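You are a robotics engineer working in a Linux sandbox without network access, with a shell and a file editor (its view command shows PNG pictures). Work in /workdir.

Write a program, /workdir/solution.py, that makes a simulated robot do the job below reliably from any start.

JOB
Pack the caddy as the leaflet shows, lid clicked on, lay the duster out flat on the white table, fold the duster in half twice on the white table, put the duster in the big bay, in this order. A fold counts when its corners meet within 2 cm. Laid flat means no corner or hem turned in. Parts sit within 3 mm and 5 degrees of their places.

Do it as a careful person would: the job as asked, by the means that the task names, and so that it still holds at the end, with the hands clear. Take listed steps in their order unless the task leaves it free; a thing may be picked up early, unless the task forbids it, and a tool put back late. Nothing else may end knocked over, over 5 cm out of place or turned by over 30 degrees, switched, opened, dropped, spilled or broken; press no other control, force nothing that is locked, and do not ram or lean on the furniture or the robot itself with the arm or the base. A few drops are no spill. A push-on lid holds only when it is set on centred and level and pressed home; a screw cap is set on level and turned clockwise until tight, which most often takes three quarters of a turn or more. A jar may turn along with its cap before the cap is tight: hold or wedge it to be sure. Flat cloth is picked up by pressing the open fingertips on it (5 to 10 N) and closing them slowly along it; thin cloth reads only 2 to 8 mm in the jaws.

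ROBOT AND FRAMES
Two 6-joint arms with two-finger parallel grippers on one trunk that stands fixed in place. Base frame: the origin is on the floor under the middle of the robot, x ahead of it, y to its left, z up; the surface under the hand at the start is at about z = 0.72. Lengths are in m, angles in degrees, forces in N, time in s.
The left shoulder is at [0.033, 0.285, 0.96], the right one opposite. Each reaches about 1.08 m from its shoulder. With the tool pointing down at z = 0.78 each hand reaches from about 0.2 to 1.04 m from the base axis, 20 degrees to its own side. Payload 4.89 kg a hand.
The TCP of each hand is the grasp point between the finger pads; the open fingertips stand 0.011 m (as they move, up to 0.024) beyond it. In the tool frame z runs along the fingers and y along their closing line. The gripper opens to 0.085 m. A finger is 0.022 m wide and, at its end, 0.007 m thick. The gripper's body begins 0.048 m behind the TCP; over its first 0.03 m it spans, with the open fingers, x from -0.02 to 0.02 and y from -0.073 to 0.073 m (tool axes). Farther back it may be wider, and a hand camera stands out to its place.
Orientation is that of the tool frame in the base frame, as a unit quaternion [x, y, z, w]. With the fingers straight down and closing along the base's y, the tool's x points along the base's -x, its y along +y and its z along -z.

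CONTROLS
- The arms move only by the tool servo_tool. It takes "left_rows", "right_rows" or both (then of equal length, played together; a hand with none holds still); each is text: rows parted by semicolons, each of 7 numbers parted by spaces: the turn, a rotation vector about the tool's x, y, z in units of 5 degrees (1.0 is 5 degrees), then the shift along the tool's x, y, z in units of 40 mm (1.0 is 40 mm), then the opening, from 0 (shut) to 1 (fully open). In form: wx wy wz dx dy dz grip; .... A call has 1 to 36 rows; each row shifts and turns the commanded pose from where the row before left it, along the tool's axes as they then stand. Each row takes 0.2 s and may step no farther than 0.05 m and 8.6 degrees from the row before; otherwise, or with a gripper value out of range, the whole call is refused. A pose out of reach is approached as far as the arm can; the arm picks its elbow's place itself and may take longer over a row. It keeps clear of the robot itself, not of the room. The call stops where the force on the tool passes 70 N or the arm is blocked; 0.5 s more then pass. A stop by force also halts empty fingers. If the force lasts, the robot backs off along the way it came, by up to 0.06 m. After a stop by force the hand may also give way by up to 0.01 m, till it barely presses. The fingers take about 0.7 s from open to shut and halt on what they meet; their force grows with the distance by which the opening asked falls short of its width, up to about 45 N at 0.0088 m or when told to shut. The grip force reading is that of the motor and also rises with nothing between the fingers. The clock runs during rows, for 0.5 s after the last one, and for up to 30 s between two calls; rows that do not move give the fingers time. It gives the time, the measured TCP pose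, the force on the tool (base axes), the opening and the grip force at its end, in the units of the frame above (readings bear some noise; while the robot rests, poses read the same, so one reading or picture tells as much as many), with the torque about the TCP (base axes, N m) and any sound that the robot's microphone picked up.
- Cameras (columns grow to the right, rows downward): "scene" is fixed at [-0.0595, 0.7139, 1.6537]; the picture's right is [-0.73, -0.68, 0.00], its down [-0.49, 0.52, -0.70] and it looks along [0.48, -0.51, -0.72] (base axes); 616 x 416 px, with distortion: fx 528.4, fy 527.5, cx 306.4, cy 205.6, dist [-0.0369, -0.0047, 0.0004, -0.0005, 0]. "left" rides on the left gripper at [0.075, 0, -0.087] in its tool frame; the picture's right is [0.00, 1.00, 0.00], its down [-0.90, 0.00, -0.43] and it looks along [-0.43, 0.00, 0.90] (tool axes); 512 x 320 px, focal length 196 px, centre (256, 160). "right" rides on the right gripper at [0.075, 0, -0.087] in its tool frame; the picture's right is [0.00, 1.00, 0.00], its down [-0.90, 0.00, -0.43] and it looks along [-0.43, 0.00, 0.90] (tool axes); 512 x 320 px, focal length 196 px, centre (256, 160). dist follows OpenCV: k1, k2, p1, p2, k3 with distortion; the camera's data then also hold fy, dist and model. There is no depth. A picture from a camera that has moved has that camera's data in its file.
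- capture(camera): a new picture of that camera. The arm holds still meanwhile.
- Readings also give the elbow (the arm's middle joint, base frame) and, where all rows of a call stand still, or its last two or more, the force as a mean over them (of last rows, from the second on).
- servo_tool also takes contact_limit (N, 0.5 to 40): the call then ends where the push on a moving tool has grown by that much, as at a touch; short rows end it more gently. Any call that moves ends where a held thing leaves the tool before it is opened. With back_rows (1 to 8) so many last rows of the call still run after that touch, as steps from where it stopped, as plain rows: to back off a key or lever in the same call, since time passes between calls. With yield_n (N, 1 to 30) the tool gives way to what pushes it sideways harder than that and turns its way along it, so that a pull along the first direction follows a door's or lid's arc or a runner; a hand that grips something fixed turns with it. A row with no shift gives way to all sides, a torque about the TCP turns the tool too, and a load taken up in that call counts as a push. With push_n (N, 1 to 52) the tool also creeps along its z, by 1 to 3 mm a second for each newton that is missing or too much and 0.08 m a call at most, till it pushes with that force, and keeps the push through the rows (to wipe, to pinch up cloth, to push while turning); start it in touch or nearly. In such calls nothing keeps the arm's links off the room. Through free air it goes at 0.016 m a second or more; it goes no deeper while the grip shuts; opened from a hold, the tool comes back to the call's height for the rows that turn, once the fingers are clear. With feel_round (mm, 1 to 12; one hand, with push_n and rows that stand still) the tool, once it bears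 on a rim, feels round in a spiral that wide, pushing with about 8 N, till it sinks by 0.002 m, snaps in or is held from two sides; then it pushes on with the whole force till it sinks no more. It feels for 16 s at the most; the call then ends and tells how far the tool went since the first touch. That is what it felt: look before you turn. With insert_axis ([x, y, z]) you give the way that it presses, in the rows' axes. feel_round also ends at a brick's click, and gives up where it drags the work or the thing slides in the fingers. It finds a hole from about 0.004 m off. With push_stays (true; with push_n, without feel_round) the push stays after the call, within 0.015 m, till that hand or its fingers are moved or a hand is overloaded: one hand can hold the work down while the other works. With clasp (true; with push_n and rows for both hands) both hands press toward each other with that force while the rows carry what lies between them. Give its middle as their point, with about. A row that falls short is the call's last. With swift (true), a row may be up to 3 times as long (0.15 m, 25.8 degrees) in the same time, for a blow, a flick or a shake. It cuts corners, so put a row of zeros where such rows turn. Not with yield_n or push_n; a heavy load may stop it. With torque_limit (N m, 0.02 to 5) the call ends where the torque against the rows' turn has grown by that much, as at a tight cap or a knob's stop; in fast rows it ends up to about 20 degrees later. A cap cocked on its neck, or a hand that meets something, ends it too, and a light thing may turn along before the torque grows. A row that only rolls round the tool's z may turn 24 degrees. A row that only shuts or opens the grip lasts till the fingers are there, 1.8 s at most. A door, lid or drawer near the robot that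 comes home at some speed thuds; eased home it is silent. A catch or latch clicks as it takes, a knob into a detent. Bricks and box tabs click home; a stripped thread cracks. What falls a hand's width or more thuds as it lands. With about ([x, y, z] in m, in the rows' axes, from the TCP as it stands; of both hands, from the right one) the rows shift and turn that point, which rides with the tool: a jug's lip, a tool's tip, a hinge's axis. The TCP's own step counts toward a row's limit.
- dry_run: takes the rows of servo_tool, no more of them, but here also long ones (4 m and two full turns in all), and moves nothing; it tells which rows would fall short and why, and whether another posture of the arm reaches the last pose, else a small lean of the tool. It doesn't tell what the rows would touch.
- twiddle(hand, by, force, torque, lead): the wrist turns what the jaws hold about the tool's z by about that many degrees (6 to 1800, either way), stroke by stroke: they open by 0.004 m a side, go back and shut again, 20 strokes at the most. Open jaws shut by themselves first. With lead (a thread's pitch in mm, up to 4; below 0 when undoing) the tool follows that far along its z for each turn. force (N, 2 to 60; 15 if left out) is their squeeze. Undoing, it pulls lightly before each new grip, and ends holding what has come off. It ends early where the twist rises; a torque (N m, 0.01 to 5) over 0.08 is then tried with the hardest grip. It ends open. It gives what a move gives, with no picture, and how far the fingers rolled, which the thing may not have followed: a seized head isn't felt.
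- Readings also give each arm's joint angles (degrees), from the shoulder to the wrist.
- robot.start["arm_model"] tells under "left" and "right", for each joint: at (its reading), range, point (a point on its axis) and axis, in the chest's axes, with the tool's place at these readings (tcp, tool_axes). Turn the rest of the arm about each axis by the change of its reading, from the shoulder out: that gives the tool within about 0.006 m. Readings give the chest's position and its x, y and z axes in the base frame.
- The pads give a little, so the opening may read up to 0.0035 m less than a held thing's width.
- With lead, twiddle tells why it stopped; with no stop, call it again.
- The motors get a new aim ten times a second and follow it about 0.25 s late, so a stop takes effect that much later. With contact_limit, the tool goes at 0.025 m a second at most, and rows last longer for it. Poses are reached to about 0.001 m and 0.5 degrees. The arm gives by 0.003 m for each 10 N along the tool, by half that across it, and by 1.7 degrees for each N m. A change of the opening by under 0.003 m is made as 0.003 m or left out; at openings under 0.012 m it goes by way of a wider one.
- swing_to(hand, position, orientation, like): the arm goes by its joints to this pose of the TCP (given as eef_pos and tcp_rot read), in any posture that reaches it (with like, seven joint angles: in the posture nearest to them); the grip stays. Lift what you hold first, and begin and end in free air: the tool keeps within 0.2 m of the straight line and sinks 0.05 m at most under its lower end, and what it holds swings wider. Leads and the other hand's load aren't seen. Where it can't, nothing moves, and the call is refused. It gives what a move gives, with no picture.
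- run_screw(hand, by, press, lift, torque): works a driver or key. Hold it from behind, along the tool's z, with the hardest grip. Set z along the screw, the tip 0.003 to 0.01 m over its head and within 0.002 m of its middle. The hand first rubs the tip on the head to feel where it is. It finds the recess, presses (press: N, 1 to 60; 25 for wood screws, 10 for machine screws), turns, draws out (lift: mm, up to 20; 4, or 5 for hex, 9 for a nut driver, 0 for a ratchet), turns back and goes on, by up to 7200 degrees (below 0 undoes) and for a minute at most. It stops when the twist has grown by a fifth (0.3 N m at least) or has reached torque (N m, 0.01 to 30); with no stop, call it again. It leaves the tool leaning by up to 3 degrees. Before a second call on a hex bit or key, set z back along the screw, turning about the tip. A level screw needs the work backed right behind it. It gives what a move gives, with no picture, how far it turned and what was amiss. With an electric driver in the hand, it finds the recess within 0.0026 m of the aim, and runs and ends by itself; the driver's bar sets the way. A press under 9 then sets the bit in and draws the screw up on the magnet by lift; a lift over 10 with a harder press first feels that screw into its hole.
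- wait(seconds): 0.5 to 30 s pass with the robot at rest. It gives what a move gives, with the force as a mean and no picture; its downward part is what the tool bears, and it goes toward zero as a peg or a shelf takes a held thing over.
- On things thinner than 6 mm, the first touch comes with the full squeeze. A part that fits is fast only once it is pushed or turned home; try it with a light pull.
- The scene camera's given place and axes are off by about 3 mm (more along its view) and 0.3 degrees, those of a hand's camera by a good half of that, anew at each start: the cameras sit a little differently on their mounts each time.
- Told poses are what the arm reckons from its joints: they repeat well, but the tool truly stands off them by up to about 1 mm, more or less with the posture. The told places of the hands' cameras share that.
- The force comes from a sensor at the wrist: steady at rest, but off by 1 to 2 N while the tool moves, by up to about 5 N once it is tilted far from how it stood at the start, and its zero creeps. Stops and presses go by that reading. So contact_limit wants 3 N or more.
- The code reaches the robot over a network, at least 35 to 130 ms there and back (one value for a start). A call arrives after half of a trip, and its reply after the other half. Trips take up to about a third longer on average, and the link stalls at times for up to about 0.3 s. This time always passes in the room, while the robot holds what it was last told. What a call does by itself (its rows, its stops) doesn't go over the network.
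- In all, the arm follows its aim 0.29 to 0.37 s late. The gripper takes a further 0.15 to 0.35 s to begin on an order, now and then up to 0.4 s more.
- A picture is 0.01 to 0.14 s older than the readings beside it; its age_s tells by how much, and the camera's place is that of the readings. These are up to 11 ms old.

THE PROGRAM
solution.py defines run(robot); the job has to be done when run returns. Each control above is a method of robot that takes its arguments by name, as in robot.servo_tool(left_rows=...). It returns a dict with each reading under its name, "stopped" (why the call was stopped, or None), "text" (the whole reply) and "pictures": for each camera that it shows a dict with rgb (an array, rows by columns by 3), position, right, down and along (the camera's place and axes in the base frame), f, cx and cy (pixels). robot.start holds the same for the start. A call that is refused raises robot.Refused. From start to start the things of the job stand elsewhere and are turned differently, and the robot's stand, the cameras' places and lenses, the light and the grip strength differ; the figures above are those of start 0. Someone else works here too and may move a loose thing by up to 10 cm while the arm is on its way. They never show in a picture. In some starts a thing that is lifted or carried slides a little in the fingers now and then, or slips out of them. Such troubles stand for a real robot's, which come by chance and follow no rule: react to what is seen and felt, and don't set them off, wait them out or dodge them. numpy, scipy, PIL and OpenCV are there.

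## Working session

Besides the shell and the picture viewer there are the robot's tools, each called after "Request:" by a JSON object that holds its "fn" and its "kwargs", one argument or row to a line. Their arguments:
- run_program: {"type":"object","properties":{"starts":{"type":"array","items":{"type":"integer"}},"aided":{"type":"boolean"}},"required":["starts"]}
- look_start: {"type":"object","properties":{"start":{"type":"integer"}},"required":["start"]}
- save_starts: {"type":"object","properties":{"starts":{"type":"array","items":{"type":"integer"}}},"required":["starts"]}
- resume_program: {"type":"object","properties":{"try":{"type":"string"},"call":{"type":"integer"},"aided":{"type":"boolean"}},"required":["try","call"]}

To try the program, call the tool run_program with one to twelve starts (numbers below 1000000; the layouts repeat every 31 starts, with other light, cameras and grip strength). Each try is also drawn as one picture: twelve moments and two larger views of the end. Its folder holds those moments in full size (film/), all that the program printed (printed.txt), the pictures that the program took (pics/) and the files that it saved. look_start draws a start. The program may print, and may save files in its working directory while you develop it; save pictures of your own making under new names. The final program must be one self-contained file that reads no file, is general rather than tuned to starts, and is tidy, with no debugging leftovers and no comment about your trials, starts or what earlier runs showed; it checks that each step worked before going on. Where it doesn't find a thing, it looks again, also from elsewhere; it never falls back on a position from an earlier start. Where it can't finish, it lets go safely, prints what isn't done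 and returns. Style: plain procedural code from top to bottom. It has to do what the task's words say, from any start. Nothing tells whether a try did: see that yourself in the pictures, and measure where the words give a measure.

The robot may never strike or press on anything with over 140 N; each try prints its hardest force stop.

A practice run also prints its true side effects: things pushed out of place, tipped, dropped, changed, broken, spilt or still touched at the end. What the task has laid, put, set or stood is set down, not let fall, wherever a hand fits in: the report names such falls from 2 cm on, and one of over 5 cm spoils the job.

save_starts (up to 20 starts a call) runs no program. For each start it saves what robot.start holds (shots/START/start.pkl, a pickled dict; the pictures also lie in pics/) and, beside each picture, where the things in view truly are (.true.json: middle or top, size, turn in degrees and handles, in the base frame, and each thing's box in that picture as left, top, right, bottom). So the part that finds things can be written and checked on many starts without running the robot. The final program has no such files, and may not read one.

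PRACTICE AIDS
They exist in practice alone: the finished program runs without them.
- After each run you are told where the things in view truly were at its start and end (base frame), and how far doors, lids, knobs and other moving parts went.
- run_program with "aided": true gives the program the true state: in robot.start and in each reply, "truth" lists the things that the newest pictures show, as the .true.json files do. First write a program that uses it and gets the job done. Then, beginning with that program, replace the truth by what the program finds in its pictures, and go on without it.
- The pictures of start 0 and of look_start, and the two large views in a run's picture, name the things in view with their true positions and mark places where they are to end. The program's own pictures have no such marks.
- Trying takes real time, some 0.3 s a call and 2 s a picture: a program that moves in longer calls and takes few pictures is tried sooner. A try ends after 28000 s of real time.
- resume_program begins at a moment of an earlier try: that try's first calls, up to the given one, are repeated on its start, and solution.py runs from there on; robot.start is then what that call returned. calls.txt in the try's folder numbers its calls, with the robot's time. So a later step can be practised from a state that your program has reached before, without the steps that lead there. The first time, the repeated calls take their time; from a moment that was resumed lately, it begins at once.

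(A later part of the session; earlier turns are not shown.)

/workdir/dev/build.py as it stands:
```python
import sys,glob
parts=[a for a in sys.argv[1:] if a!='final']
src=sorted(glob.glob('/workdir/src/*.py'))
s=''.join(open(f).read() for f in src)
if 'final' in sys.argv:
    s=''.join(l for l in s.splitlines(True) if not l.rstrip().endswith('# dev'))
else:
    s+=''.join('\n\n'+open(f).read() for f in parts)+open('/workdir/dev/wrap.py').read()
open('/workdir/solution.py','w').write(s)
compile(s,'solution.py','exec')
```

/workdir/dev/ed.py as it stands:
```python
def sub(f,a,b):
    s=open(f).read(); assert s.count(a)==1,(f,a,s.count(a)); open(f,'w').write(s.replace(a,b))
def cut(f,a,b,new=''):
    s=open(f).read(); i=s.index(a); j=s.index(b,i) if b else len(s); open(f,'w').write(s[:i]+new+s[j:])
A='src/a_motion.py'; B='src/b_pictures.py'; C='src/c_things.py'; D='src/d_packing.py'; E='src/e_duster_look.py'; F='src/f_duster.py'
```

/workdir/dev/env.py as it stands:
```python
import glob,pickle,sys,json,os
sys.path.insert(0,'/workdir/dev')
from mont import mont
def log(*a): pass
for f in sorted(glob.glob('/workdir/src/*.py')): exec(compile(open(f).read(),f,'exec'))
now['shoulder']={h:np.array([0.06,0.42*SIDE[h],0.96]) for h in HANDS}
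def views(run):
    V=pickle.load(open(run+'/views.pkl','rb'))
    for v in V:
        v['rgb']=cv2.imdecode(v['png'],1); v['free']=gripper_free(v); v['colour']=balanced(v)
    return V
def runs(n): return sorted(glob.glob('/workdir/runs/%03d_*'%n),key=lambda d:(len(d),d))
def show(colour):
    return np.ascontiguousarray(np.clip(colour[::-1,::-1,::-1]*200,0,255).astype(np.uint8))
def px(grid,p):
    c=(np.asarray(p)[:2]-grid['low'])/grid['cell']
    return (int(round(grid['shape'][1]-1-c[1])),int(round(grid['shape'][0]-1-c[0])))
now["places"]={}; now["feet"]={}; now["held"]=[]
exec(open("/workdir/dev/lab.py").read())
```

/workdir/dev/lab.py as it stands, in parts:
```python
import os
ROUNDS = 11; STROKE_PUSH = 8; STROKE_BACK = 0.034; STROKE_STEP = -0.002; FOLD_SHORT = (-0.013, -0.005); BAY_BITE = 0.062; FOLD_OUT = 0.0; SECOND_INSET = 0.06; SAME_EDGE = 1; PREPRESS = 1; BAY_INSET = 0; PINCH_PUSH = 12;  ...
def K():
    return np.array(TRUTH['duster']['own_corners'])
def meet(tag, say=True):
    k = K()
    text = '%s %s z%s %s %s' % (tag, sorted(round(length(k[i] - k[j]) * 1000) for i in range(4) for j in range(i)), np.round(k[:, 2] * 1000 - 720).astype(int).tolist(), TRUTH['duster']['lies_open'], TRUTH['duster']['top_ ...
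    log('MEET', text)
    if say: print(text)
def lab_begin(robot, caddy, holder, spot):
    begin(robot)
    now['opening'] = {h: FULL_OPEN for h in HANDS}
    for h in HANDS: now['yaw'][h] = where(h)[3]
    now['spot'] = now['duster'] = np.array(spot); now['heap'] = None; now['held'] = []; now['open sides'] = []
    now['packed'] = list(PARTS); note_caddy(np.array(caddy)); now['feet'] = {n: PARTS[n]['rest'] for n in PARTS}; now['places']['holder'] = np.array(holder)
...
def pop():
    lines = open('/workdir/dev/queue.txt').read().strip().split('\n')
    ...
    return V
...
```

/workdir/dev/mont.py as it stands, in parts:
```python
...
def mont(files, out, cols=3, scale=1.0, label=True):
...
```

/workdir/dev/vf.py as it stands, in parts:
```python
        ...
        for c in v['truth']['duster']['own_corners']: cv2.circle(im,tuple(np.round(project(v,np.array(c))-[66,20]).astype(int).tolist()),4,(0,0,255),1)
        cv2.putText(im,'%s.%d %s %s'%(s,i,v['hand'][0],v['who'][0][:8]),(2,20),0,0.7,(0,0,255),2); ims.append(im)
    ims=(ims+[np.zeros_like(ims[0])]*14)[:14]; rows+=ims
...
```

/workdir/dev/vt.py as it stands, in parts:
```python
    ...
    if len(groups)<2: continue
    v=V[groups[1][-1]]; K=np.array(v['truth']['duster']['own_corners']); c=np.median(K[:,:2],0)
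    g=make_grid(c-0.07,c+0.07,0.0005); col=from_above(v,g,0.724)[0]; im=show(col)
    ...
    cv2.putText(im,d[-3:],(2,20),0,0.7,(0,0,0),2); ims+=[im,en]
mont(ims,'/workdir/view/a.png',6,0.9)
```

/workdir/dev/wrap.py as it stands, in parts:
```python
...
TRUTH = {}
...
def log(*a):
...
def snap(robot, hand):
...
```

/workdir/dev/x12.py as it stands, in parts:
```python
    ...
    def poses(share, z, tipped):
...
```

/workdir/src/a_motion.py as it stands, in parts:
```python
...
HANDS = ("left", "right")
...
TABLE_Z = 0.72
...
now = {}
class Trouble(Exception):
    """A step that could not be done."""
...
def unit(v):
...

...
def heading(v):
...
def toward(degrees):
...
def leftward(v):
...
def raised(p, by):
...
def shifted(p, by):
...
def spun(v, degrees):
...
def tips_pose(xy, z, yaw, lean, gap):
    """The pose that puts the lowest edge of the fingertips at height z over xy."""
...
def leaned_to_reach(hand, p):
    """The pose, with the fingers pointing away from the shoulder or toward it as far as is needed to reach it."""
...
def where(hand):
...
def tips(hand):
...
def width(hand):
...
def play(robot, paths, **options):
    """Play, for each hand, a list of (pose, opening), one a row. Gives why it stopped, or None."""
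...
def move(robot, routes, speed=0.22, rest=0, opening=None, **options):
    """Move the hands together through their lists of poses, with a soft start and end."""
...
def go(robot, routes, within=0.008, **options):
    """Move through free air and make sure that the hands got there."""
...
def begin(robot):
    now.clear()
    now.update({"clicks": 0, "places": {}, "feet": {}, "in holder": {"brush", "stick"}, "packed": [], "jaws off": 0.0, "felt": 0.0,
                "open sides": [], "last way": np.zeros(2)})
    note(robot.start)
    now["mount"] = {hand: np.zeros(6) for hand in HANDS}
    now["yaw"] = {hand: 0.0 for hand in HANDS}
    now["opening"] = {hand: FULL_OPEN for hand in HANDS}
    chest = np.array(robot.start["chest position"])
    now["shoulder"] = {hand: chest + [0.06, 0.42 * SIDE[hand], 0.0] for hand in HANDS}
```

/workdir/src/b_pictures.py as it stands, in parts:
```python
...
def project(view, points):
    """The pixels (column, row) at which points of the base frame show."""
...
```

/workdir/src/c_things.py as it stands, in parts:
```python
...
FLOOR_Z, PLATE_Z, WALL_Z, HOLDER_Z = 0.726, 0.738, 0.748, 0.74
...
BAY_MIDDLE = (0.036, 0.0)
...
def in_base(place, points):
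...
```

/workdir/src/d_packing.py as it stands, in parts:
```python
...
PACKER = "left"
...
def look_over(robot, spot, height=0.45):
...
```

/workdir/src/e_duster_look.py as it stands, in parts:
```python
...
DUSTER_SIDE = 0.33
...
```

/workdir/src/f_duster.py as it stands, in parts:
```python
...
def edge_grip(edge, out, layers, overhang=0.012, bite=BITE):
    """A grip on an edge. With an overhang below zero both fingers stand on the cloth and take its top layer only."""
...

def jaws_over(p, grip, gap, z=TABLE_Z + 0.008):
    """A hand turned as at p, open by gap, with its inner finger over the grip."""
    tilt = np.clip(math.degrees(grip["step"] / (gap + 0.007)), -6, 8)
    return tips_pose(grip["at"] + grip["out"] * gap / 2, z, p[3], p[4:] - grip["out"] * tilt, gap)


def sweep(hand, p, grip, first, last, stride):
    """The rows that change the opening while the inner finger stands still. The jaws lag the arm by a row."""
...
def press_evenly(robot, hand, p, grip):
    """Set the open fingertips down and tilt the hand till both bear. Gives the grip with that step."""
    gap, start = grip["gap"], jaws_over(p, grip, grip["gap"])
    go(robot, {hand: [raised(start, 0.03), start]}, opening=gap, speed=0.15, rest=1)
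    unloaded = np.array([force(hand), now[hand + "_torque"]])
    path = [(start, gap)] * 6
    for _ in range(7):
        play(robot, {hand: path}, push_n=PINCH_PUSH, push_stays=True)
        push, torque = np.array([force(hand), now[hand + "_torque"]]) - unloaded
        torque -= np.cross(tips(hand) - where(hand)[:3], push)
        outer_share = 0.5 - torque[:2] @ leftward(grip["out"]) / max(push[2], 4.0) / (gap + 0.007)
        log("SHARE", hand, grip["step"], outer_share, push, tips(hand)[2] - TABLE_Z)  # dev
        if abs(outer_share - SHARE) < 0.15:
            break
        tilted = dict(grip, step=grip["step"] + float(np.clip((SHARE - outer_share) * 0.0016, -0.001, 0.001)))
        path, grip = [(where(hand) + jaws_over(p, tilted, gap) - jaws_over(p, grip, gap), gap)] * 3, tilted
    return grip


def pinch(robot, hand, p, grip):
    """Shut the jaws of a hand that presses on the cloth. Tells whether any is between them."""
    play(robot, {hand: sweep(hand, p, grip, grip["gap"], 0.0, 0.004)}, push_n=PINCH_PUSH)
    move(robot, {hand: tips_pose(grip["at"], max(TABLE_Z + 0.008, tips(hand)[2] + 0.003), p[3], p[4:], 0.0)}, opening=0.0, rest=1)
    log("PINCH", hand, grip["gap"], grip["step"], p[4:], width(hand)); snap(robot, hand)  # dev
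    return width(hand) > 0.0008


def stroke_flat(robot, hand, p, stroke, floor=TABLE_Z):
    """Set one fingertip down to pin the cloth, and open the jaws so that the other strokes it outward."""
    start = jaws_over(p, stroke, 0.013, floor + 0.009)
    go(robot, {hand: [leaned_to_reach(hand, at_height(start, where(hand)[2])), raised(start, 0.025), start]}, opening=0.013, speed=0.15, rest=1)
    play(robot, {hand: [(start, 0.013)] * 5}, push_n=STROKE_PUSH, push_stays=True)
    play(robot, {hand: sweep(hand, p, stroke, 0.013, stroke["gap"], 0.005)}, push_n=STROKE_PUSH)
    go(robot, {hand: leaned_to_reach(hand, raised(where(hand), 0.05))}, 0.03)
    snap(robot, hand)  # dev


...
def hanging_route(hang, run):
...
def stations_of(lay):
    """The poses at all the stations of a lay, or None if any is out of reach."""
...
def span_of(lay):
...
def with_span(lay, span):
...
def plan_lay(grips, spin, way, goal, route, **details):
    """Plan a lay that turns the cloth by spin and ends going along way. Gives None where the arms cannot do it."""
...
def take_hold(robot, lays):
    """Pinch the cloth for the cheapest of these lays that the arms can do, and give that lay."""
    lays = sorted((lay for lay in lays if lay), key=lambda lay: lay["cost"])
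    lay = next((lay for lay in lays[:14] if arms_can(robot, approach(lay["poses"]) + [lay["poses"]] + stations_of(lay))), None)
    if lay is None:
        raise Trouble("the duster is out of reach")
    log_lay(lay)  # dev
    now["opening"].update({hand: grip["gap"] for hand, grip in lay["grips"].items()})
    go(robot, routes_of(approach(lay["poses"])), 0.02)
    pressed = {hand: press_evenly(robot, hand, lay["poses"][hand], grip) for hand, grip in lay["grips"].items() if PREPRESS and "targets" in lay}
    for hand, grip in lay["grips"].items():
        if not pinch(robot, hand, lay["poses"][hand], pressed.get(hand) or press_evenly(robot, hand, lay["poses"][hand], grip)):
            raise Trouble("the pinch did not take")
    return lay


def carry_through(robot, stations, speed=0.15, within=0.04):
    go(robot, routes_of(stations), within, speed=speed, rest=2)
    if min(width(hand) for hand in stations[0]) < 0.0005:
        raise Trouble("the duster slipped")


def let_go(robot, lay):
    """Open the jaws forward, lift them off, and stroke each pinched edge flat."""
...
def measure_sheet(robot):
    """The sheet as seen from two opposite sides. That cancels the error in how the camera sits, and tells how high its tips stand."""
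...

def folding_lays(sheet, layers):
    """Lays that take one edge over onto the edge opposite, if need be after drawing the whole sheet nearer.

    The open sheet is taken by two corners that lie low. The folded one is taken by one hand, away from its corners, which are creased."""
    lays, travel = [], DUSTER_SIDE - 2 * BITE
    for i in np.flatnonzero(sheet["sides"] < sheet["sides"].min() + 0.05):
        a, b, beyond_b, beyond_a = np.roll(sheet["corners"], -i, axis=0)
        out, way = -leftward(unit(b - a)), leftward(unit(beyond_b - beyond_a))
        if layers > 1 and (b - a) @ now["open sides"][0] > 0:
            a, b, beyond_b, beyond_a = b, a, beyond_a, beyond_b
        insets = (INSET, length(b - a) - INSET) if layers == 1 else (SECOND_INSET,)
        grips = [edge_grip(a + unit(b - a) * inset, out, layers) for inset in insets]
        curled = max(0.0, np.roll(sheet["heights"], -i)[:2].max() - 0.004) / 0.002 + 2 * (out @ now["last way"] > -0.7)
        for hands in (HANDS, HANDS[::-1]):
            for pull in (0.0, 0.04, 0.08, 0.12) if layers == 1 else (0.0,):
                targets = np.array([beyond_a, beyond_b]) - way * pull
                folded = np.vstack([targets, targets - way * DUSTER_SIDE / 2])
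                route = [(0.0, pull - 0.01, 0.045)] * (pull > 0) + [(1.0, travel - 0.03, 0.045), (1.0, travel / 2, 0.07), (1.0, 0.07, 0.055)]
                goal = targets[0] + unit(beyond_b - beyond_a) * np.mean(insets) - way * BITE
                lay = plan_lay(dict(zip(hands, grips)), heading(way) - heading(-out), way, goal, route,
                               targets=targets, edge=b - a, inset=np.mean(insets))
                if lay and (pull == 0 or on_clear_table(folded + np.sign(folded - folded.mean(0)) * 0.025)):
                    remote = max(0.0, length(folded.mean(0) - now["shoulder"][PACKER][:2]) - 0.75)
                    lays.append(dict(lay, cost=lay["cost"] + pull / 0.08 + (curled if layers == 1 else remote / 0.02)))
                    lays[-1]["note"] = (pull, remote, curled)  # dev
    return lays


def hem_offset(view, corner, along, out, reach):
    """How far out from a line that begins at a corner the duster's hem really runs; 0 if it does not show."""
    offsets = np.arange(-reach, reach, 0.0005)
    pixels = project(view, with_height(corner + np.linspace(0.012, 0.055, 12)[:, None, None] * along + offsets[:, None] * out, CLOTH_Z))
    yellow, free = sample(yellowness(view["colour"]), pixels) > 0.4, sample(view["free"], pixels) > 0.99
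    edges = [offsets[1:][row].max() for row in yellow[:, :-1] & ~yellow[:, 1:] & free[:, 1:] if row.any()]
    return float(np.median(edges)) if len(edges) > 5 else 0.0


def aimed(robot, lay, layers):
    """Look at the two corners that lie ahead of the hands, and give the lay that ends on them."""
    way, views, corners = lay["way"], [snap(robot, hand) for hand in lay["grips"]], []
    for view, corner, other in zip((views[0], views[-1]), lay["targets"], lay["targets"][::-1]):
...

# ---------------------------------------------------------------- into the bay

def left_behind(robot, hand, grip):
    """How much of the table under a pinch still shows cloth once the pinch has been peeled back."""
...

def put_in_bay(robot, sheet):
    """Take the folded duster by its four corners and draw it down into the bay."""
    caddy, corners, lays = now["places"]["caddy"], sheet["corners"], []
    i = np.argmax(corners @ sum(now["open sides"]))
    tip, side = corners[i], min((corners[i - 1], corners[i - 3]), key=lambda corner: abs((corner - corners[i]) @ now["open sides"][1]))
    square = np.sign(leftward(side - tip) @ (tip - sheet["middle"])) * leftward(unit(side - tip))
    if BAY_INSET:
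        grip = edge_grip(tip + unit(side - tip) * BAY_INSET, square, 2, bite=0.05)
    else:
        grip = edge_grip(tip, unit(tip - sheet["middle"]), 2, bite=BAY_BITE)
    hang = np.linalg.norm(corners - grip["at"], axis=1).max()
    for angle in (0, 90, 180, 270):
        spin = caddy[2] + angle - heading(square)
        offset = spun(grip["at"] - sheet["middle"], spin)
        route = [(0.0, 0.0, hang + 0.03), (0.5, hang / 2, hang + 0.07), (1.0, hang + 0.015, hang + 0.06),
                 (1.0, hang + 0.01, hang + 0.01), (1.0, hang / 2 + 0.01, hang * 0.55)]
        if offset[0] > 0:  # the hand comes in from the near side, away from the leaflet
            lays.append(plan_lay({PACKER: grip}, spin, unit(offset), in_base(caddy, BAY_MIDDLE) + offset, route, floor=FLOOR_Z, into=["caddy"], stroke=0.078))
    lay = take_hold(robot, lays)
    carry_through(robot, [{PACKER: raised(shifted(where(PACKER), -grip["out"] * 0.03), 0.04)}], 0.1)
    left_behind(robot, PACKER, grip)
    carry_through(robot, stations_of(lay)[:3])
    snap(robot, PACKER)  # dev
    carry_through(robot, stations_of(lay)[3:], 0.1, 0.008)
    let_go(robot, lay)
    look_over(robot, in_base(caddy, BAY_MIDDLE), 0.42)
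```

```bash
cd /workdir; cp src/f_duster.py dev/f_049.py
python3 - <<'E'
import sys; sys.path.insert(0,'dev')
from ed import *
sub(F,'''def jaws_over(p, grip, gap, z=TABLE_Z + 0.008):
    """A hand turned as at p, open by gap, with its inner finger over the grip."""
    tilt = np.clip(math.degrees(grip["step"] / (gap + 0.007)), -6, 8)
    return tips_pose(grip["at"] + grip["out"] * gap / 2, z,''','''def even_grip(middle, out, gap):
    """A grip with both fingers on the cloth, which draw it in alike from both sides of a place."""
    return {"at": middle, "out": out, "gap": gap, "step": 0.0, "even": True}


def jaws_over(p, grip, gap, z=TABLE_Z + 0.008):
    """A hand turned as at p and open by gap over a grip."""
    tilt = np.clip(math.degrees(grip["step"] / (gap + 0.007)), -6, 8)
    return tips_pose(grip["at"] + grip["out"] * gap / 2 * ("even" not in grip), z,''')
sub(F,'''    path = [(start, gap)] * 6
    for _ in range(7):
        play(robot, {hand: path}, push_n=PINCH_PUSH, push_stays=True)''','''    path, share = [(start, gap)] * 6, grip.get("share", 0.5 if "even" in grip else SHARE)
    for _ in range(7):
        play(robot, {hand: path}, push_n=grip.get("push", PINCH_PUSH), push_stays=True)''')
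sub(F,'''        if abs(outer_share - SHARE) < 0.15:
            break
        tilted = dict(grip, step=grip["step"] + float(np.clip((SHARE - outer_share)''','''        if abs(outer_share - share) < 0.13:
            break
        tilted = dict(grip, step=grip["step"] + float(np.clip((share - outer_share)''')
cut(F,'def pinch(robot','def stroke_flat','''def pinch(robot, poses, grips):
    """Shut the jaws of the hands that press on the cloth; two hands take turns, so that the cloth is not skewed."""
    turns = [(hand, 1.0, 0.0) for hand in grips]
    if len(grips) == 2:
        turns = [("left", 1.0, 0.75), ("right", 1.0, 0.5), ("left", 0.75, 0.0), ("right", 0.5, 0.0)]
    for hand, first, last in turns:
        grip = grips[hand]
        play(robot, {hand: sweep(hand, poses[hand], grip, first * grip["gap"], last * grip["gap"], 0.004)},
             push_n=grip.get("push", PINCH_PUSH), push_stays=True)
    move(robot, {hand: tips_pose(grips[hand]["at"], max(TABLE_Z + 0.008, tips(hand)[2] + 0.003), p[3], p[4:], 0.0)
                 for hand, p in poses.items() if hand in grips}, opening=0.0, rest=1)
    for hand, grip in grips.items(): log("PINCH", hand, grip["gap"], grip["step"], poses[hand][4:], width(hand)); snap(robot, hand)  # dev
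    if min(width(hand) for hand in grips) < 0.0008:
        raise Trouble("the pinch did not take")


def spread_out(robot, hand, p, grip, push=8):
    """Undo a pinch that stands on the table: press, and open the jaws along the cloth."""
    play(robot, {hand: [(where(hand), 0.0)] * 5}, push_n=push, push_stays=True)
    play(robot, {hand: sweep(hand, p, grip, 0.0, grip["gap"], 0.005)}, push_n=push)
    go(robot, {hand: leaned_to_reach(hand, raised(where(hand), 0.06))}, 0.03)
    snap(robot, hand)  # dev


''')
cut(F,'    pressed = {hand: press_evenly','def carry_through','''    together = all("even" in grip for grip in lay["grips"].values())
    for hands in [list(lay["grips"])] if together else [[hand] for hand in lay["grips"]]:
        pinch(robot, lay["poses"], {hand: press_evenly(robot, hand, lay["poses"][hand], lay["grips"][hand]) for hand in hands})
    return lay


''')
cut(F,'def folding_lays','# ---------------------------------------------------------------- into the bay','''def folding_lays(sheet, layers):
    """Lays that lift the sheet by its middle line, so that the halves hang together, and draw them down on the table.

    The open sheet takes a hand at each end of that line; the folded one is stiff enough for one hand."""
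    corners, lays = sheet["corners"], []
    middles, gap = (corners + np.roll(corners, -1, axis=0)) / 2, FOLD_GAPS[layers - 1]
    hang = (DUSTER_SIDE - gap) / 2
    for i in np.flatnonzero(sheet["sides"] > sheet["sides"].max() - 0.05):
        line, hem = unit(middles[i] - middles[i - 2]), unit(corners[i - 3] - corners[i] + corners[i - 2] - corners[i - 1])
        if layers == 1 or TWO_HANDS:
            spine = [FOLD_INSET + 0.015 * (layers > 1 and side * line @ now["spine"] > 0) for side in (1, -1)]
            choices = [{"left": even_grip(middles[i] - line * spine[0], hem, gap), "right": even_grip(middles[i - 2] + line * spine[1], hem, gap)}]
        else:
            choices = [{hand: even_grip(sheet["middle"] + now["spine"] * ACROSS, hem, gap)} for hand in HANDS if line @ now["spine"] > 0]
        for grips in choices:
            for lead in (hem, -hem):
                curled = sheet["heights"][(corners - sheet["middle"]) @ lead < 0].max() * (layers == 1)
                for way in map(toward, (0, 180) if layers == 1 else (90, -90)):
                    for shift in (0.08, 0.04, 0.0, -0.04):
                        middle = now["spot"] + [-shift, shift * (layers - 1)]
                        lay = plan_lay({hand: dict(grip, push=FOLD_PUSH) for hand, grip in grips.items()}, heading(way) - heading(lead), way,
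                                       middle + way * (hang - DUSTER_SIDE / 4), hanging_route(hang, FOLD_RUN), centre=middle)
                        if lay:
                            lays.append(dict(lay, cost=lay["cost"] + abs(lay["spin"]) / 180 + curled / 0.006 - shift / 0.08))
                            lays[-1]["note"] = (shift, curled)  # dev
                            break
    return lays


def fold_in_half(robot, sheet, layers):
    """Fold the sheet and give it as it then lies."""
    lay = take_hold(robot, folding_lays(sheet, layers))
    log_halves("pinch", lay, layers)  # dev
    lay = with_span(lay, max(0.0, span_of(lay) - 0.002))
    carry_through(robot, stations_of(lay)[:4])
    log_halves("hang", lay, layers)  # dev
    carry_through(robot, stations_of(lay)[4:], 0.1, 0.008)
    log_halves("land", lay, layers)  # dev
    let_go(robot, lay)
    log_halves("end", lay, layers)  # dev
    now["spine"], now["duster"] = lay["way"], lay["centre"]
    return measure_sheet(robot)


''')
cut(F,'def put_in_bay',None,'''def put_in_bay(robot, sheet):
    """Take the folded duster by a pleat next to its last fold, draw it down into the bay and spread the pleat out again."""
    caddy, corners = now["places"]["caddy"], sheet["corners"]
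    middles = (corners + np.roll(corners, -1, axis=0)) / 2
    i = np.argmax(middles @ now["spine"])
    out = -leftward(unit(corners[i - 3] - corners[i]))
    grip = dict(edge_grip(middles[i], out, 4, BAY_OVERHANG, BAY_BITE), share=BAY_SHARE, push=BAY_PUSH)
    hang, lays = (grip["at"] - middles[i - 2]) @ out, []
    route = [(0.0, 0.0, hang + 0.03), (0.5, hang / 2, hang + 0.1), (1.0, hang + 0.02, hang + 0.08),
             (1.0, hang + 0.015, hang + 0.015), (1.0, hang / 2 + 0.015, hang * 0.55)]
    for way in (toward(caddy[2] + 90), toward(caddy[2] - 90)):
        goal = in_base(caddy, BAY_MIDDLE) + way * ((grip["at"] - sheet["middle"]) @ out)
        lays.append(plan_lay({PACKER: grip}, heading(way) - heading(out), way, goal, route, floor=FLOOR_Z, into=["caddy"]))
    lay = take_hold(robot, lays)
    log_halves("pinch", lay, 2)  # dev
    carry_through(robot, [{PACKER: raised(shifted(where(PACKER), -grip["out"] * 0.03), 0.04)}], 0.1)
    left_behind(robot, PACKER, grip)
    carry_through(robot, stations_of(lay)[:3])
    snap(robot, PACKER); log_halves("hang", lay, 2)  # dev
    carry_through(robot, stations_of(lay)[3:], 0.1, 0.008)
    snap(robot, PACKER); log_halves("land", lay, 2)  # dev
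    if BAY_OVERHANG < 0:
        spread_out(robot, PACKER, where(PACKER), {"at": tips(PACKER)[:2], "out": lay["way"], "gap": grip["gap"], "step": 0.0})
    else:
        let_go(robot, dict(lay, stroke=0.078))
    log_halves("end", lay, 2)  # dev
    look_over(robot, in_base(caddy, BAY_MIDDLE), 0.42)
''')
sub(A,'"open sides": [],','"spine": np.zeros(2),')
sub('dev/lab.py','ROUNDS = 11;','FOLD_GAPS = (0.06, 0.075); FOLD_INSET = 0.025; TWO_HANDS = 0; ACROSS = 0.0; FOLD_PUSH = 10; FOLD_RUN = 0.2; BAY_OVERHANG = -0.014; BAY_SHARE = 0.5; BAY_PUSH = 12; ROUNDS = 11;')
sub('dev/lab.py','BAY_BITE = 0.062','BAY_BITE = 0.074')
open('dev/lab.py','a').write('''def log_halves(tag, lay, layers):
    k = K(); hand = next(iter(lay['grips'])); c = np.mean([tips(h) for h in lay['grips']], 0)
    out = spun(lay['grips'][hand]['out'], where(hand)[3] - lay['poses'][hand][3])
    if tag in ('land', 'end'): out = lay['way']
    if tag == 'pinch': now['k order'] = np.lexsort(((k[:, :2] - c[:2]) @ out, (k[:, :2] - c[:2]) @ leftward(out) * (layers == 1) > 0))
    q = k[now['k order']]
    text = '%s %s' % (tag, ' '.join('(%d %d %d)' % (round((x - c)[:2] @ out * 1000), round((x - c)[:2] @ leftward(out) * 1000), round(x[2] * 1000 - 720)) for x in q))
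    log('HALVES', text)
    if now.get('say'): print('  ', text, [width(h) for h in lay['grips']])
''')
E
cat > dev/x16.py <<'E'
def run(robot):
    V = pop()
    far = TRUTH['white table']['top'][0] > 0.7
    lab_begin(robot, *(([0.658, 0.259, 0.0], [0.754, 0.103, -15.0], [0.6713, -0.1453]) if far else ([0.41, 0.209, 0.0], [0.522, 0.043, 0.0], [0.4709, -0.1977])))
    now['say'] = True
    sheet = measure_sheet(robot); meet('start')
    now['spine'] = unit(sheet['middle'] - K()[:, :2].mean(0))
    if sheet['sides'].max() > 0.25:
        sheet = fold_in_half(robot, sheet, 2); meet('fold2')
    if V.get('bay', 1): put_in_bay(robot, sheet); meet('bay')
E
echo "bay=1" > dev/queue.txt; python3 dev/build.py dev/lab.py dev/x16.py
```

```text
(no output)
```

Request:
{"fn": "resume_program", "kwargs": {
  "try": "018_start155",
  "call": 287,
  "aided": true
}}

```text
start 155: the program ran to its end; ended at 710 s after 47 calls; force stops 0; side effects: none; picture: runs/052_start155/film.png
truly, at the start (base frame, m): little wax tin middle [0.292, 0.03, 0.736], turned 120.0 degrees; cork block middle [0.388, 0.03, 0.735], turned -6.0 degrees; dark filler stick middle [0.547, 0.043, 0.755], turned -90.0 degrees; wax brush middle [0.497, 0.043, 0.767], turned -90.0 degrees; red wax lid middle [0.557, -0.063, 0.725], turned 7.0 degrees; duster middle [0.465, -0.226, 0.744], its own corners [[0.505, -0.272, 0.721], [0.454, -0.365, 0.721], [0.537, -0.259, 0.735], [0.399, -0.083, 0.721]], 21% lying open; white table top [0.517, -0.06, 0.72], turned -90.0 degrees; big bay top [0.444, 0.21, 0.725], turned -90.0 degrees; caddy leaflet middle [0.718, 0.28, 0.853], turned -92.0 degrees; brush holder middle [0.522, 0.043, 0.73], turned -90.0 degrees; polishing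 caddy middle [0.408, 0.21, 0.734], turned -90.0 degrees
truly, at the end (base frame, m): little wax tin middle [0.297, 0.28, 0.742], turned 98.0 degrees; cork block middle [0.296, 0.217, 0.741], turned -90.0 degrees; dark filler stick middle [0.296, 0.167, 0.756], turned 179.0 degrees; wax brush middle [0.296, 0.126, 0.768], turned -116.0 degrees; red wax lid middle [0.297, 0.28, 0.758], turned -14.0 degrees; duster middle [0.452, 0.233, 0.736], its own corners [[0.519, 0.3, 0.728], [0.48, 0.285, 0.727], [0.509, 0.296, 0.727], [0.515, 0.306, 0.727]], 22% lying open; white table top [0.517, -0.06, 0.72], turned -90.0 degrees; big bay top [0.446, 0.209, 0.725], turned -90.0 degrees; caddy leaflet middle [0.718, 0.28, 0.853], turned -92.0 degrees; polishing caddy middle [0.41, 0.209, 0.734], turned -90.0 degrees; brush holder middle [0.522, 0.043, 0.73], turned -90.0 degrees; upright divider middle [0.453, -0.875, 0.768], turned -90.0 degrees
bay=1
start [1, 7, 328, 328, 334, 334] z[1, 2, 1, 1] 0.52 0.73
   pinch (-130 78 1) (-129 79 1) (134 74 2) (145 76 1) [0.0025]
   hang (-2 62 16) (-4 59 20) (42 48 15) (43 59 6) [0.0025]
   land (-121 78 1) (-125 81 1) (-91 53 1) (-116 39 4) [0.0032]
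   end (-125 81 1) (-125 83 1) (-97 56 1) (-121 42 5) [0.0845]
fold2 [2, 28, 38, 39, 39, 41] z[1, 1, 5, 1] 0.23 0.745
   pinch (-82 68 16) (-81 68 17) (-72 41 1) (-51 56 1) [0.0045]
   hang (-16 79 83) (-15 80 90) (-3 46 83) (15 46 73) [0.0045]
   land (-81 70 16) (-74 73 15) (-73 60 7) (-62 23 7) [0.0045]
   end (-122 69 7) (-116 73 8) (-112 63 7) (-101 34 7) [0.0808]
bay [7, 11, 12, 31, 41, 42] z[8, 7, 7, 7] 0.22 0.755
```

```bash
cd /workdir/dev; python3 - <<'E'
from env import *
V=views(runs(52)[0]); ims=[]
for i,v in enumerate(V):
    im=np.ascontiguousarray(v['rgb'][:,:,::-1]); cv2.putText(im,'%d %s'%(i,v['who'][0]),(2,18),0,0.6,(0,0,255),2)
    for c in v['truth']['duster']['own_corners']: cv2.circle(im,tuple(np.round(project(v,np.array(c))).astype(int).tolist()),4,(0,0,255),1)
    ims.append(im)
mont(ims,'/workdir/view/a.png',4,0.8)
E
grep -v "^   K" ../runs/052_start155/log.txt | grep -E "press_even|SHARE|pinch<" | cut -c1-200
```

```text
#7 627.5 press_evenly<take_hold   L3[0.4821 -0.2041 0.7432|45.2 0.2 0.2] F[0.1, -1.7, 0.3] w0.0747 T[0.26, 0.02, 0.01]
#8 629.4 press_evenly<take_hold<fold_in_half {'push_n': 10, 'push_stays': True}  L6[0.4823 -0.2048 0.7365|45.2 -0.2 -0.1] F[-0.4, 0.6, 9.1] w0.0755 T[0.13, 0.15, 0.03]
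SHARE left 0.0 0.5396 [-0.5, 2.3, 8.8] 0.0019
#9 639.3 pinch<take_hold<fold_in_half {'push_n': 10, 'push_stays': True}  L20[0.4826 -0.2050 0.7461|45.2 0.3 -0.4] F[-0.3, -0.5, 10.8] w0.0027 T[0.14, -0.02, 0.0]
#10 640.5 pinch<take_hold<fold_in_half   L2[0.4811 -0.2049 0.7473|45.2 0.0 0.0] F[-0.4, -0.7, -0.3] w0.0025 T[0.09, -0.06, 0.0]
#11 capture 2 left pinch<take_hold<fold_in_half [[0.445, -0.058, 0.721], [0.628, -0.247, 0.722], [0.638, -0.253, 0.721], [0.444, -0.058, 0.721]] 0.41 0.768
#29 678.8 press_evenly<take_hold   L5[0.3894 -0.1433 0.7412|-6.4 -0.0 -0.1] F[0.9, -0.3, -0.3] w0.0805 T[0.05, 0.14, 0.02]
#30 680.8 press_evenly<take_hold<put_in_bay {'push_n': 12, 'push_stays': True}  L6[0.3898 -0.1439 0.7346|-6.4 0.3 -0.0] F[-0.6, 0.2, 10.9] w0.0820 T[0.2, 0.1, 0.01]
SHARE left 0.0 0.3468 [-1.5, 0.5, 11.2] 0.0023
#31 682.1 press_evenly<take_hold<put_in_bay {'push_n': 12, 'push_stays': True}  L3[0.3898 -0.1439 0.7346|-6.4 0.3 -0.0] F[-0.1, -0.3, 11.3] w0.0820 T[0.28, 0.13, 0.01]
SHARE left 0.0002 0.2711 [-1.0, 0.0, 11.6] 0.0023
#32 683.4 press_evenly<take_hold<put_in_bay {'push_n': 12, 'push_stays': True}  L3[0.3898 -0.1444 0.7344|-6.4 0.2 0.2] F[-0.8, -0.3, 12.7] w0.0820 T[0.17, 0.11, 0.01]
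SHARE left 0.0006 0.3902 [-1.7, 0.0, 13.0] 0.0021
#33 688.7 pinch<take_hold<put_in_bay {'push_n': 12, 'push_stays': True}  L21[0.3941 -0.1080 0.7469|-6.2 0.9 4.5] F[0.1, -4.1, 13.0] w0.0060 T[-0.04, 0.02, 0.02]
#34 690.5 pinch<take_hold<put_in_bay   L2[0.3926 -0.1020 0.7472|-6.3 -0.1 0.5] F[0.4, -1.0, 3.2] w0.0045 T[0.11, -0.07, 0.02]
#35 capture 8 left pinch<take_hold<put_in_bay [[0.469, -0.029, 0.737], [0.454, -0.057, 0.721], [0.441, -0.035, 0.721], [0.469, -0.028, 0.736]] 0.17 0.762
```

View /workdir/view/a.png

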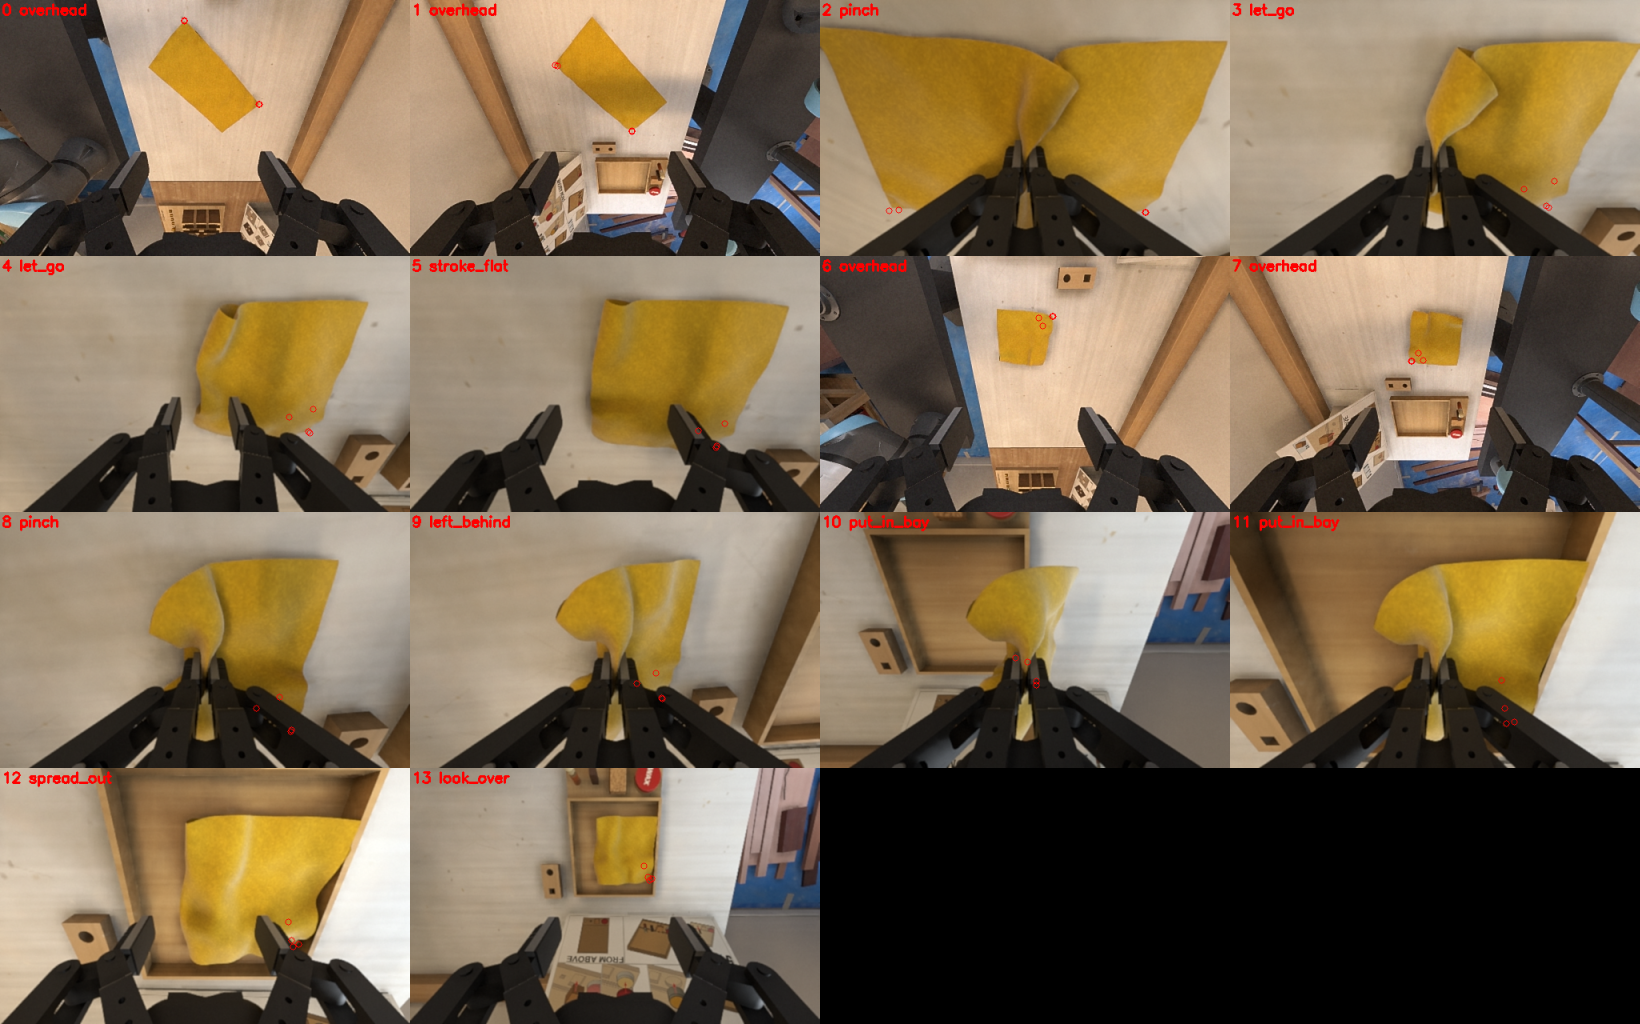

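```bash
cd /workdir; cat > dev/vr.py <<'E'
from env import *
# vr.py run [first [last]] : all pictures of a lab run
V=views(runs(int(sys.argv[1]))[0]); ims=[]; a=int(sys.argv[2]) if len(sys.argv)>2 else 0; b=int(sys.argv[3]) if len(sys.argv)>3 else len(V)
for i,v in list(enumerate(V))[a:b]:
    im=np.ascontiguousarray(v['rgb'][:,:,::-1]); cv2.putText(im,'%d %s %s'%(i,v['hand'][0],v['who'][0]),(2,18),0,0.7,(0,0,255),2)
    for c in v['truth']['duster']['own_corners']: cv2.circle(im,tuple(np.round(project(v,np.array(c))).astype(int).tolist()),4,(0,0,255),1)
    ims.append(im)
mont(ims,'/workdir/view/a.png',4,0.7)
E
echo "TWO_HANDS=1, FOLD_INSET=0.02, FOLD_GAPS=(0.06,0.07), FOLD_RUN=0.22" > dev/queue.txt
```

```text
(no output)
```

Request:
{"fn": "resume_program", "kwargs": {
  "try": "018_start155",
  "call": 287,
  "aided": true
}}

```text
start 155: the program ran to its end; ended at 737 s after 65 calls; force stops 0; side effects: none; picture: runs/053_start155/film.png
truly, at the start (base frame, m): little wax tin middle [0.292, 0.03, 0.736], turned 120.0 degrees; cork block middle [0.388, 0.03, 0.735], turned -6.0 degrees; dark filler stick middle [0.547, 0.043, 0.755], turned -90.0 degrees; wax brush middle [0.497, 0.043, 0.767], turned -90.0 degrees; red wax lid middle [0.557, -0.063, 0.725], turned 7.0 degrees; duster middle [0.465, -0.226, 0.744], its own corners [[0.505, -0.272, 0.721], [0.454, -0.365, 0.721], [0.537, -0.259, 0.735], [0.399, -0.083, 0.721]], 21% lying open; white table top [0.517, -0.06, 0.72], turned -90.0 degrees; big bay top [0.444, 0.21, 0.725], turned -90.0 degrees; caddy leaflet middle [0.718, 0.28, 0.853], turned -92.0 degrees; brush holder middle [0.522, 0.043, 0.73], turned -90.0 degrees; polishing caddy middle [0.408, 0.21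, 0.734], turned -90.0 degrees
truly, at the end (base frame, m): little wax tin middle [0.297, 0.28, 0.742], turned 98.0 degrees; cork block middle [0.296, 0.217, 0.741], turned -90.0 degrees; dark filler stick middle [0.296, 0.167, 0.756], turned 179.0 degrees; wax brush middle [0.296, 0.126, 0.768], turned -116.0 degrees; red wax lid middle [0.297, 0.28, 0.758], turned -14.0 degrees; duster middle [0.448, 0.191, 0.737], its own corners [[0.518, 0.132, 0.727], [0.529, 0.138, 0.729], [0.54, 0.122, 0.727], [0.515, 0.135, 0.728]], 20% lying open; white table top [0.517, -0.06, 0.72], turned -90.0 degrees; big bay top [0.446, 0.209, 0.725], turned -90.0 degrees; caddy leaflet middle [0.718, 0.28, 0.853], turned -92.0 degrees; polishing caddy middle [0.41, 0.209, 0.734], turned -90.0 degrees; brush holder middle [0.522, 0.043, 0.73], turned -90.0 degrees; upright divider middle [0.453, -0.875, 0.768], turned -90.0 degrees
TWO_HANDS=1, FOLD_INSET=0.02, FOLD_GAPS=(0.06,0.07), FOLD_RUN=0.22
start [1, 7, 328, 328, 334, 334] z[1, 2, 1, 1] 0.52 0.73
   pinch (-127 -88 1) (-120 -84 2) (126 -78 1) (127 -77 1) [0.0035, 0.0067]
   hang (-2 -102 26) (-20 -89 31) (2 -71 24) (2 -68 21) [0.0035, 0.0032]
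   land (-130 -89 1) (-125 -79 2) (-121 -64 1) (-127 -57 1) [0.0035, 0.0027]
   end (-132 -33 1) (-115 -26 3) (-121 -9 1) (-126 -2 1) [0.0848, 0.084]
fold2 [9, 18, 18, 26, 26, 32] z[1, 3, 1, 1] 0.27 0.737
   pinch (-80 -92 1) (-74 -60 1) (-69 -67 1) (-63 -85 4) [0.0105]
   hang (-10 -90 83) (-4 -65 97) (-3 -68 89) (-12 -80 102) [0.0105]
   land (-85 -92 7) (-73 -67 8) (-76 -69 7) (-69 -81 10) [0.0105]
   end (-118 -94 7) (-105 -69 8) (-108 -72 7) (-102 -83 9) [0.08]
bay [4, 13, 14, 20, 24, 28] z[7, 9, 7, 8] 0.2 0.774
```

```bash
cd /workdir/dev; python3 vr.py 53 2
```

```text
(no output)
```

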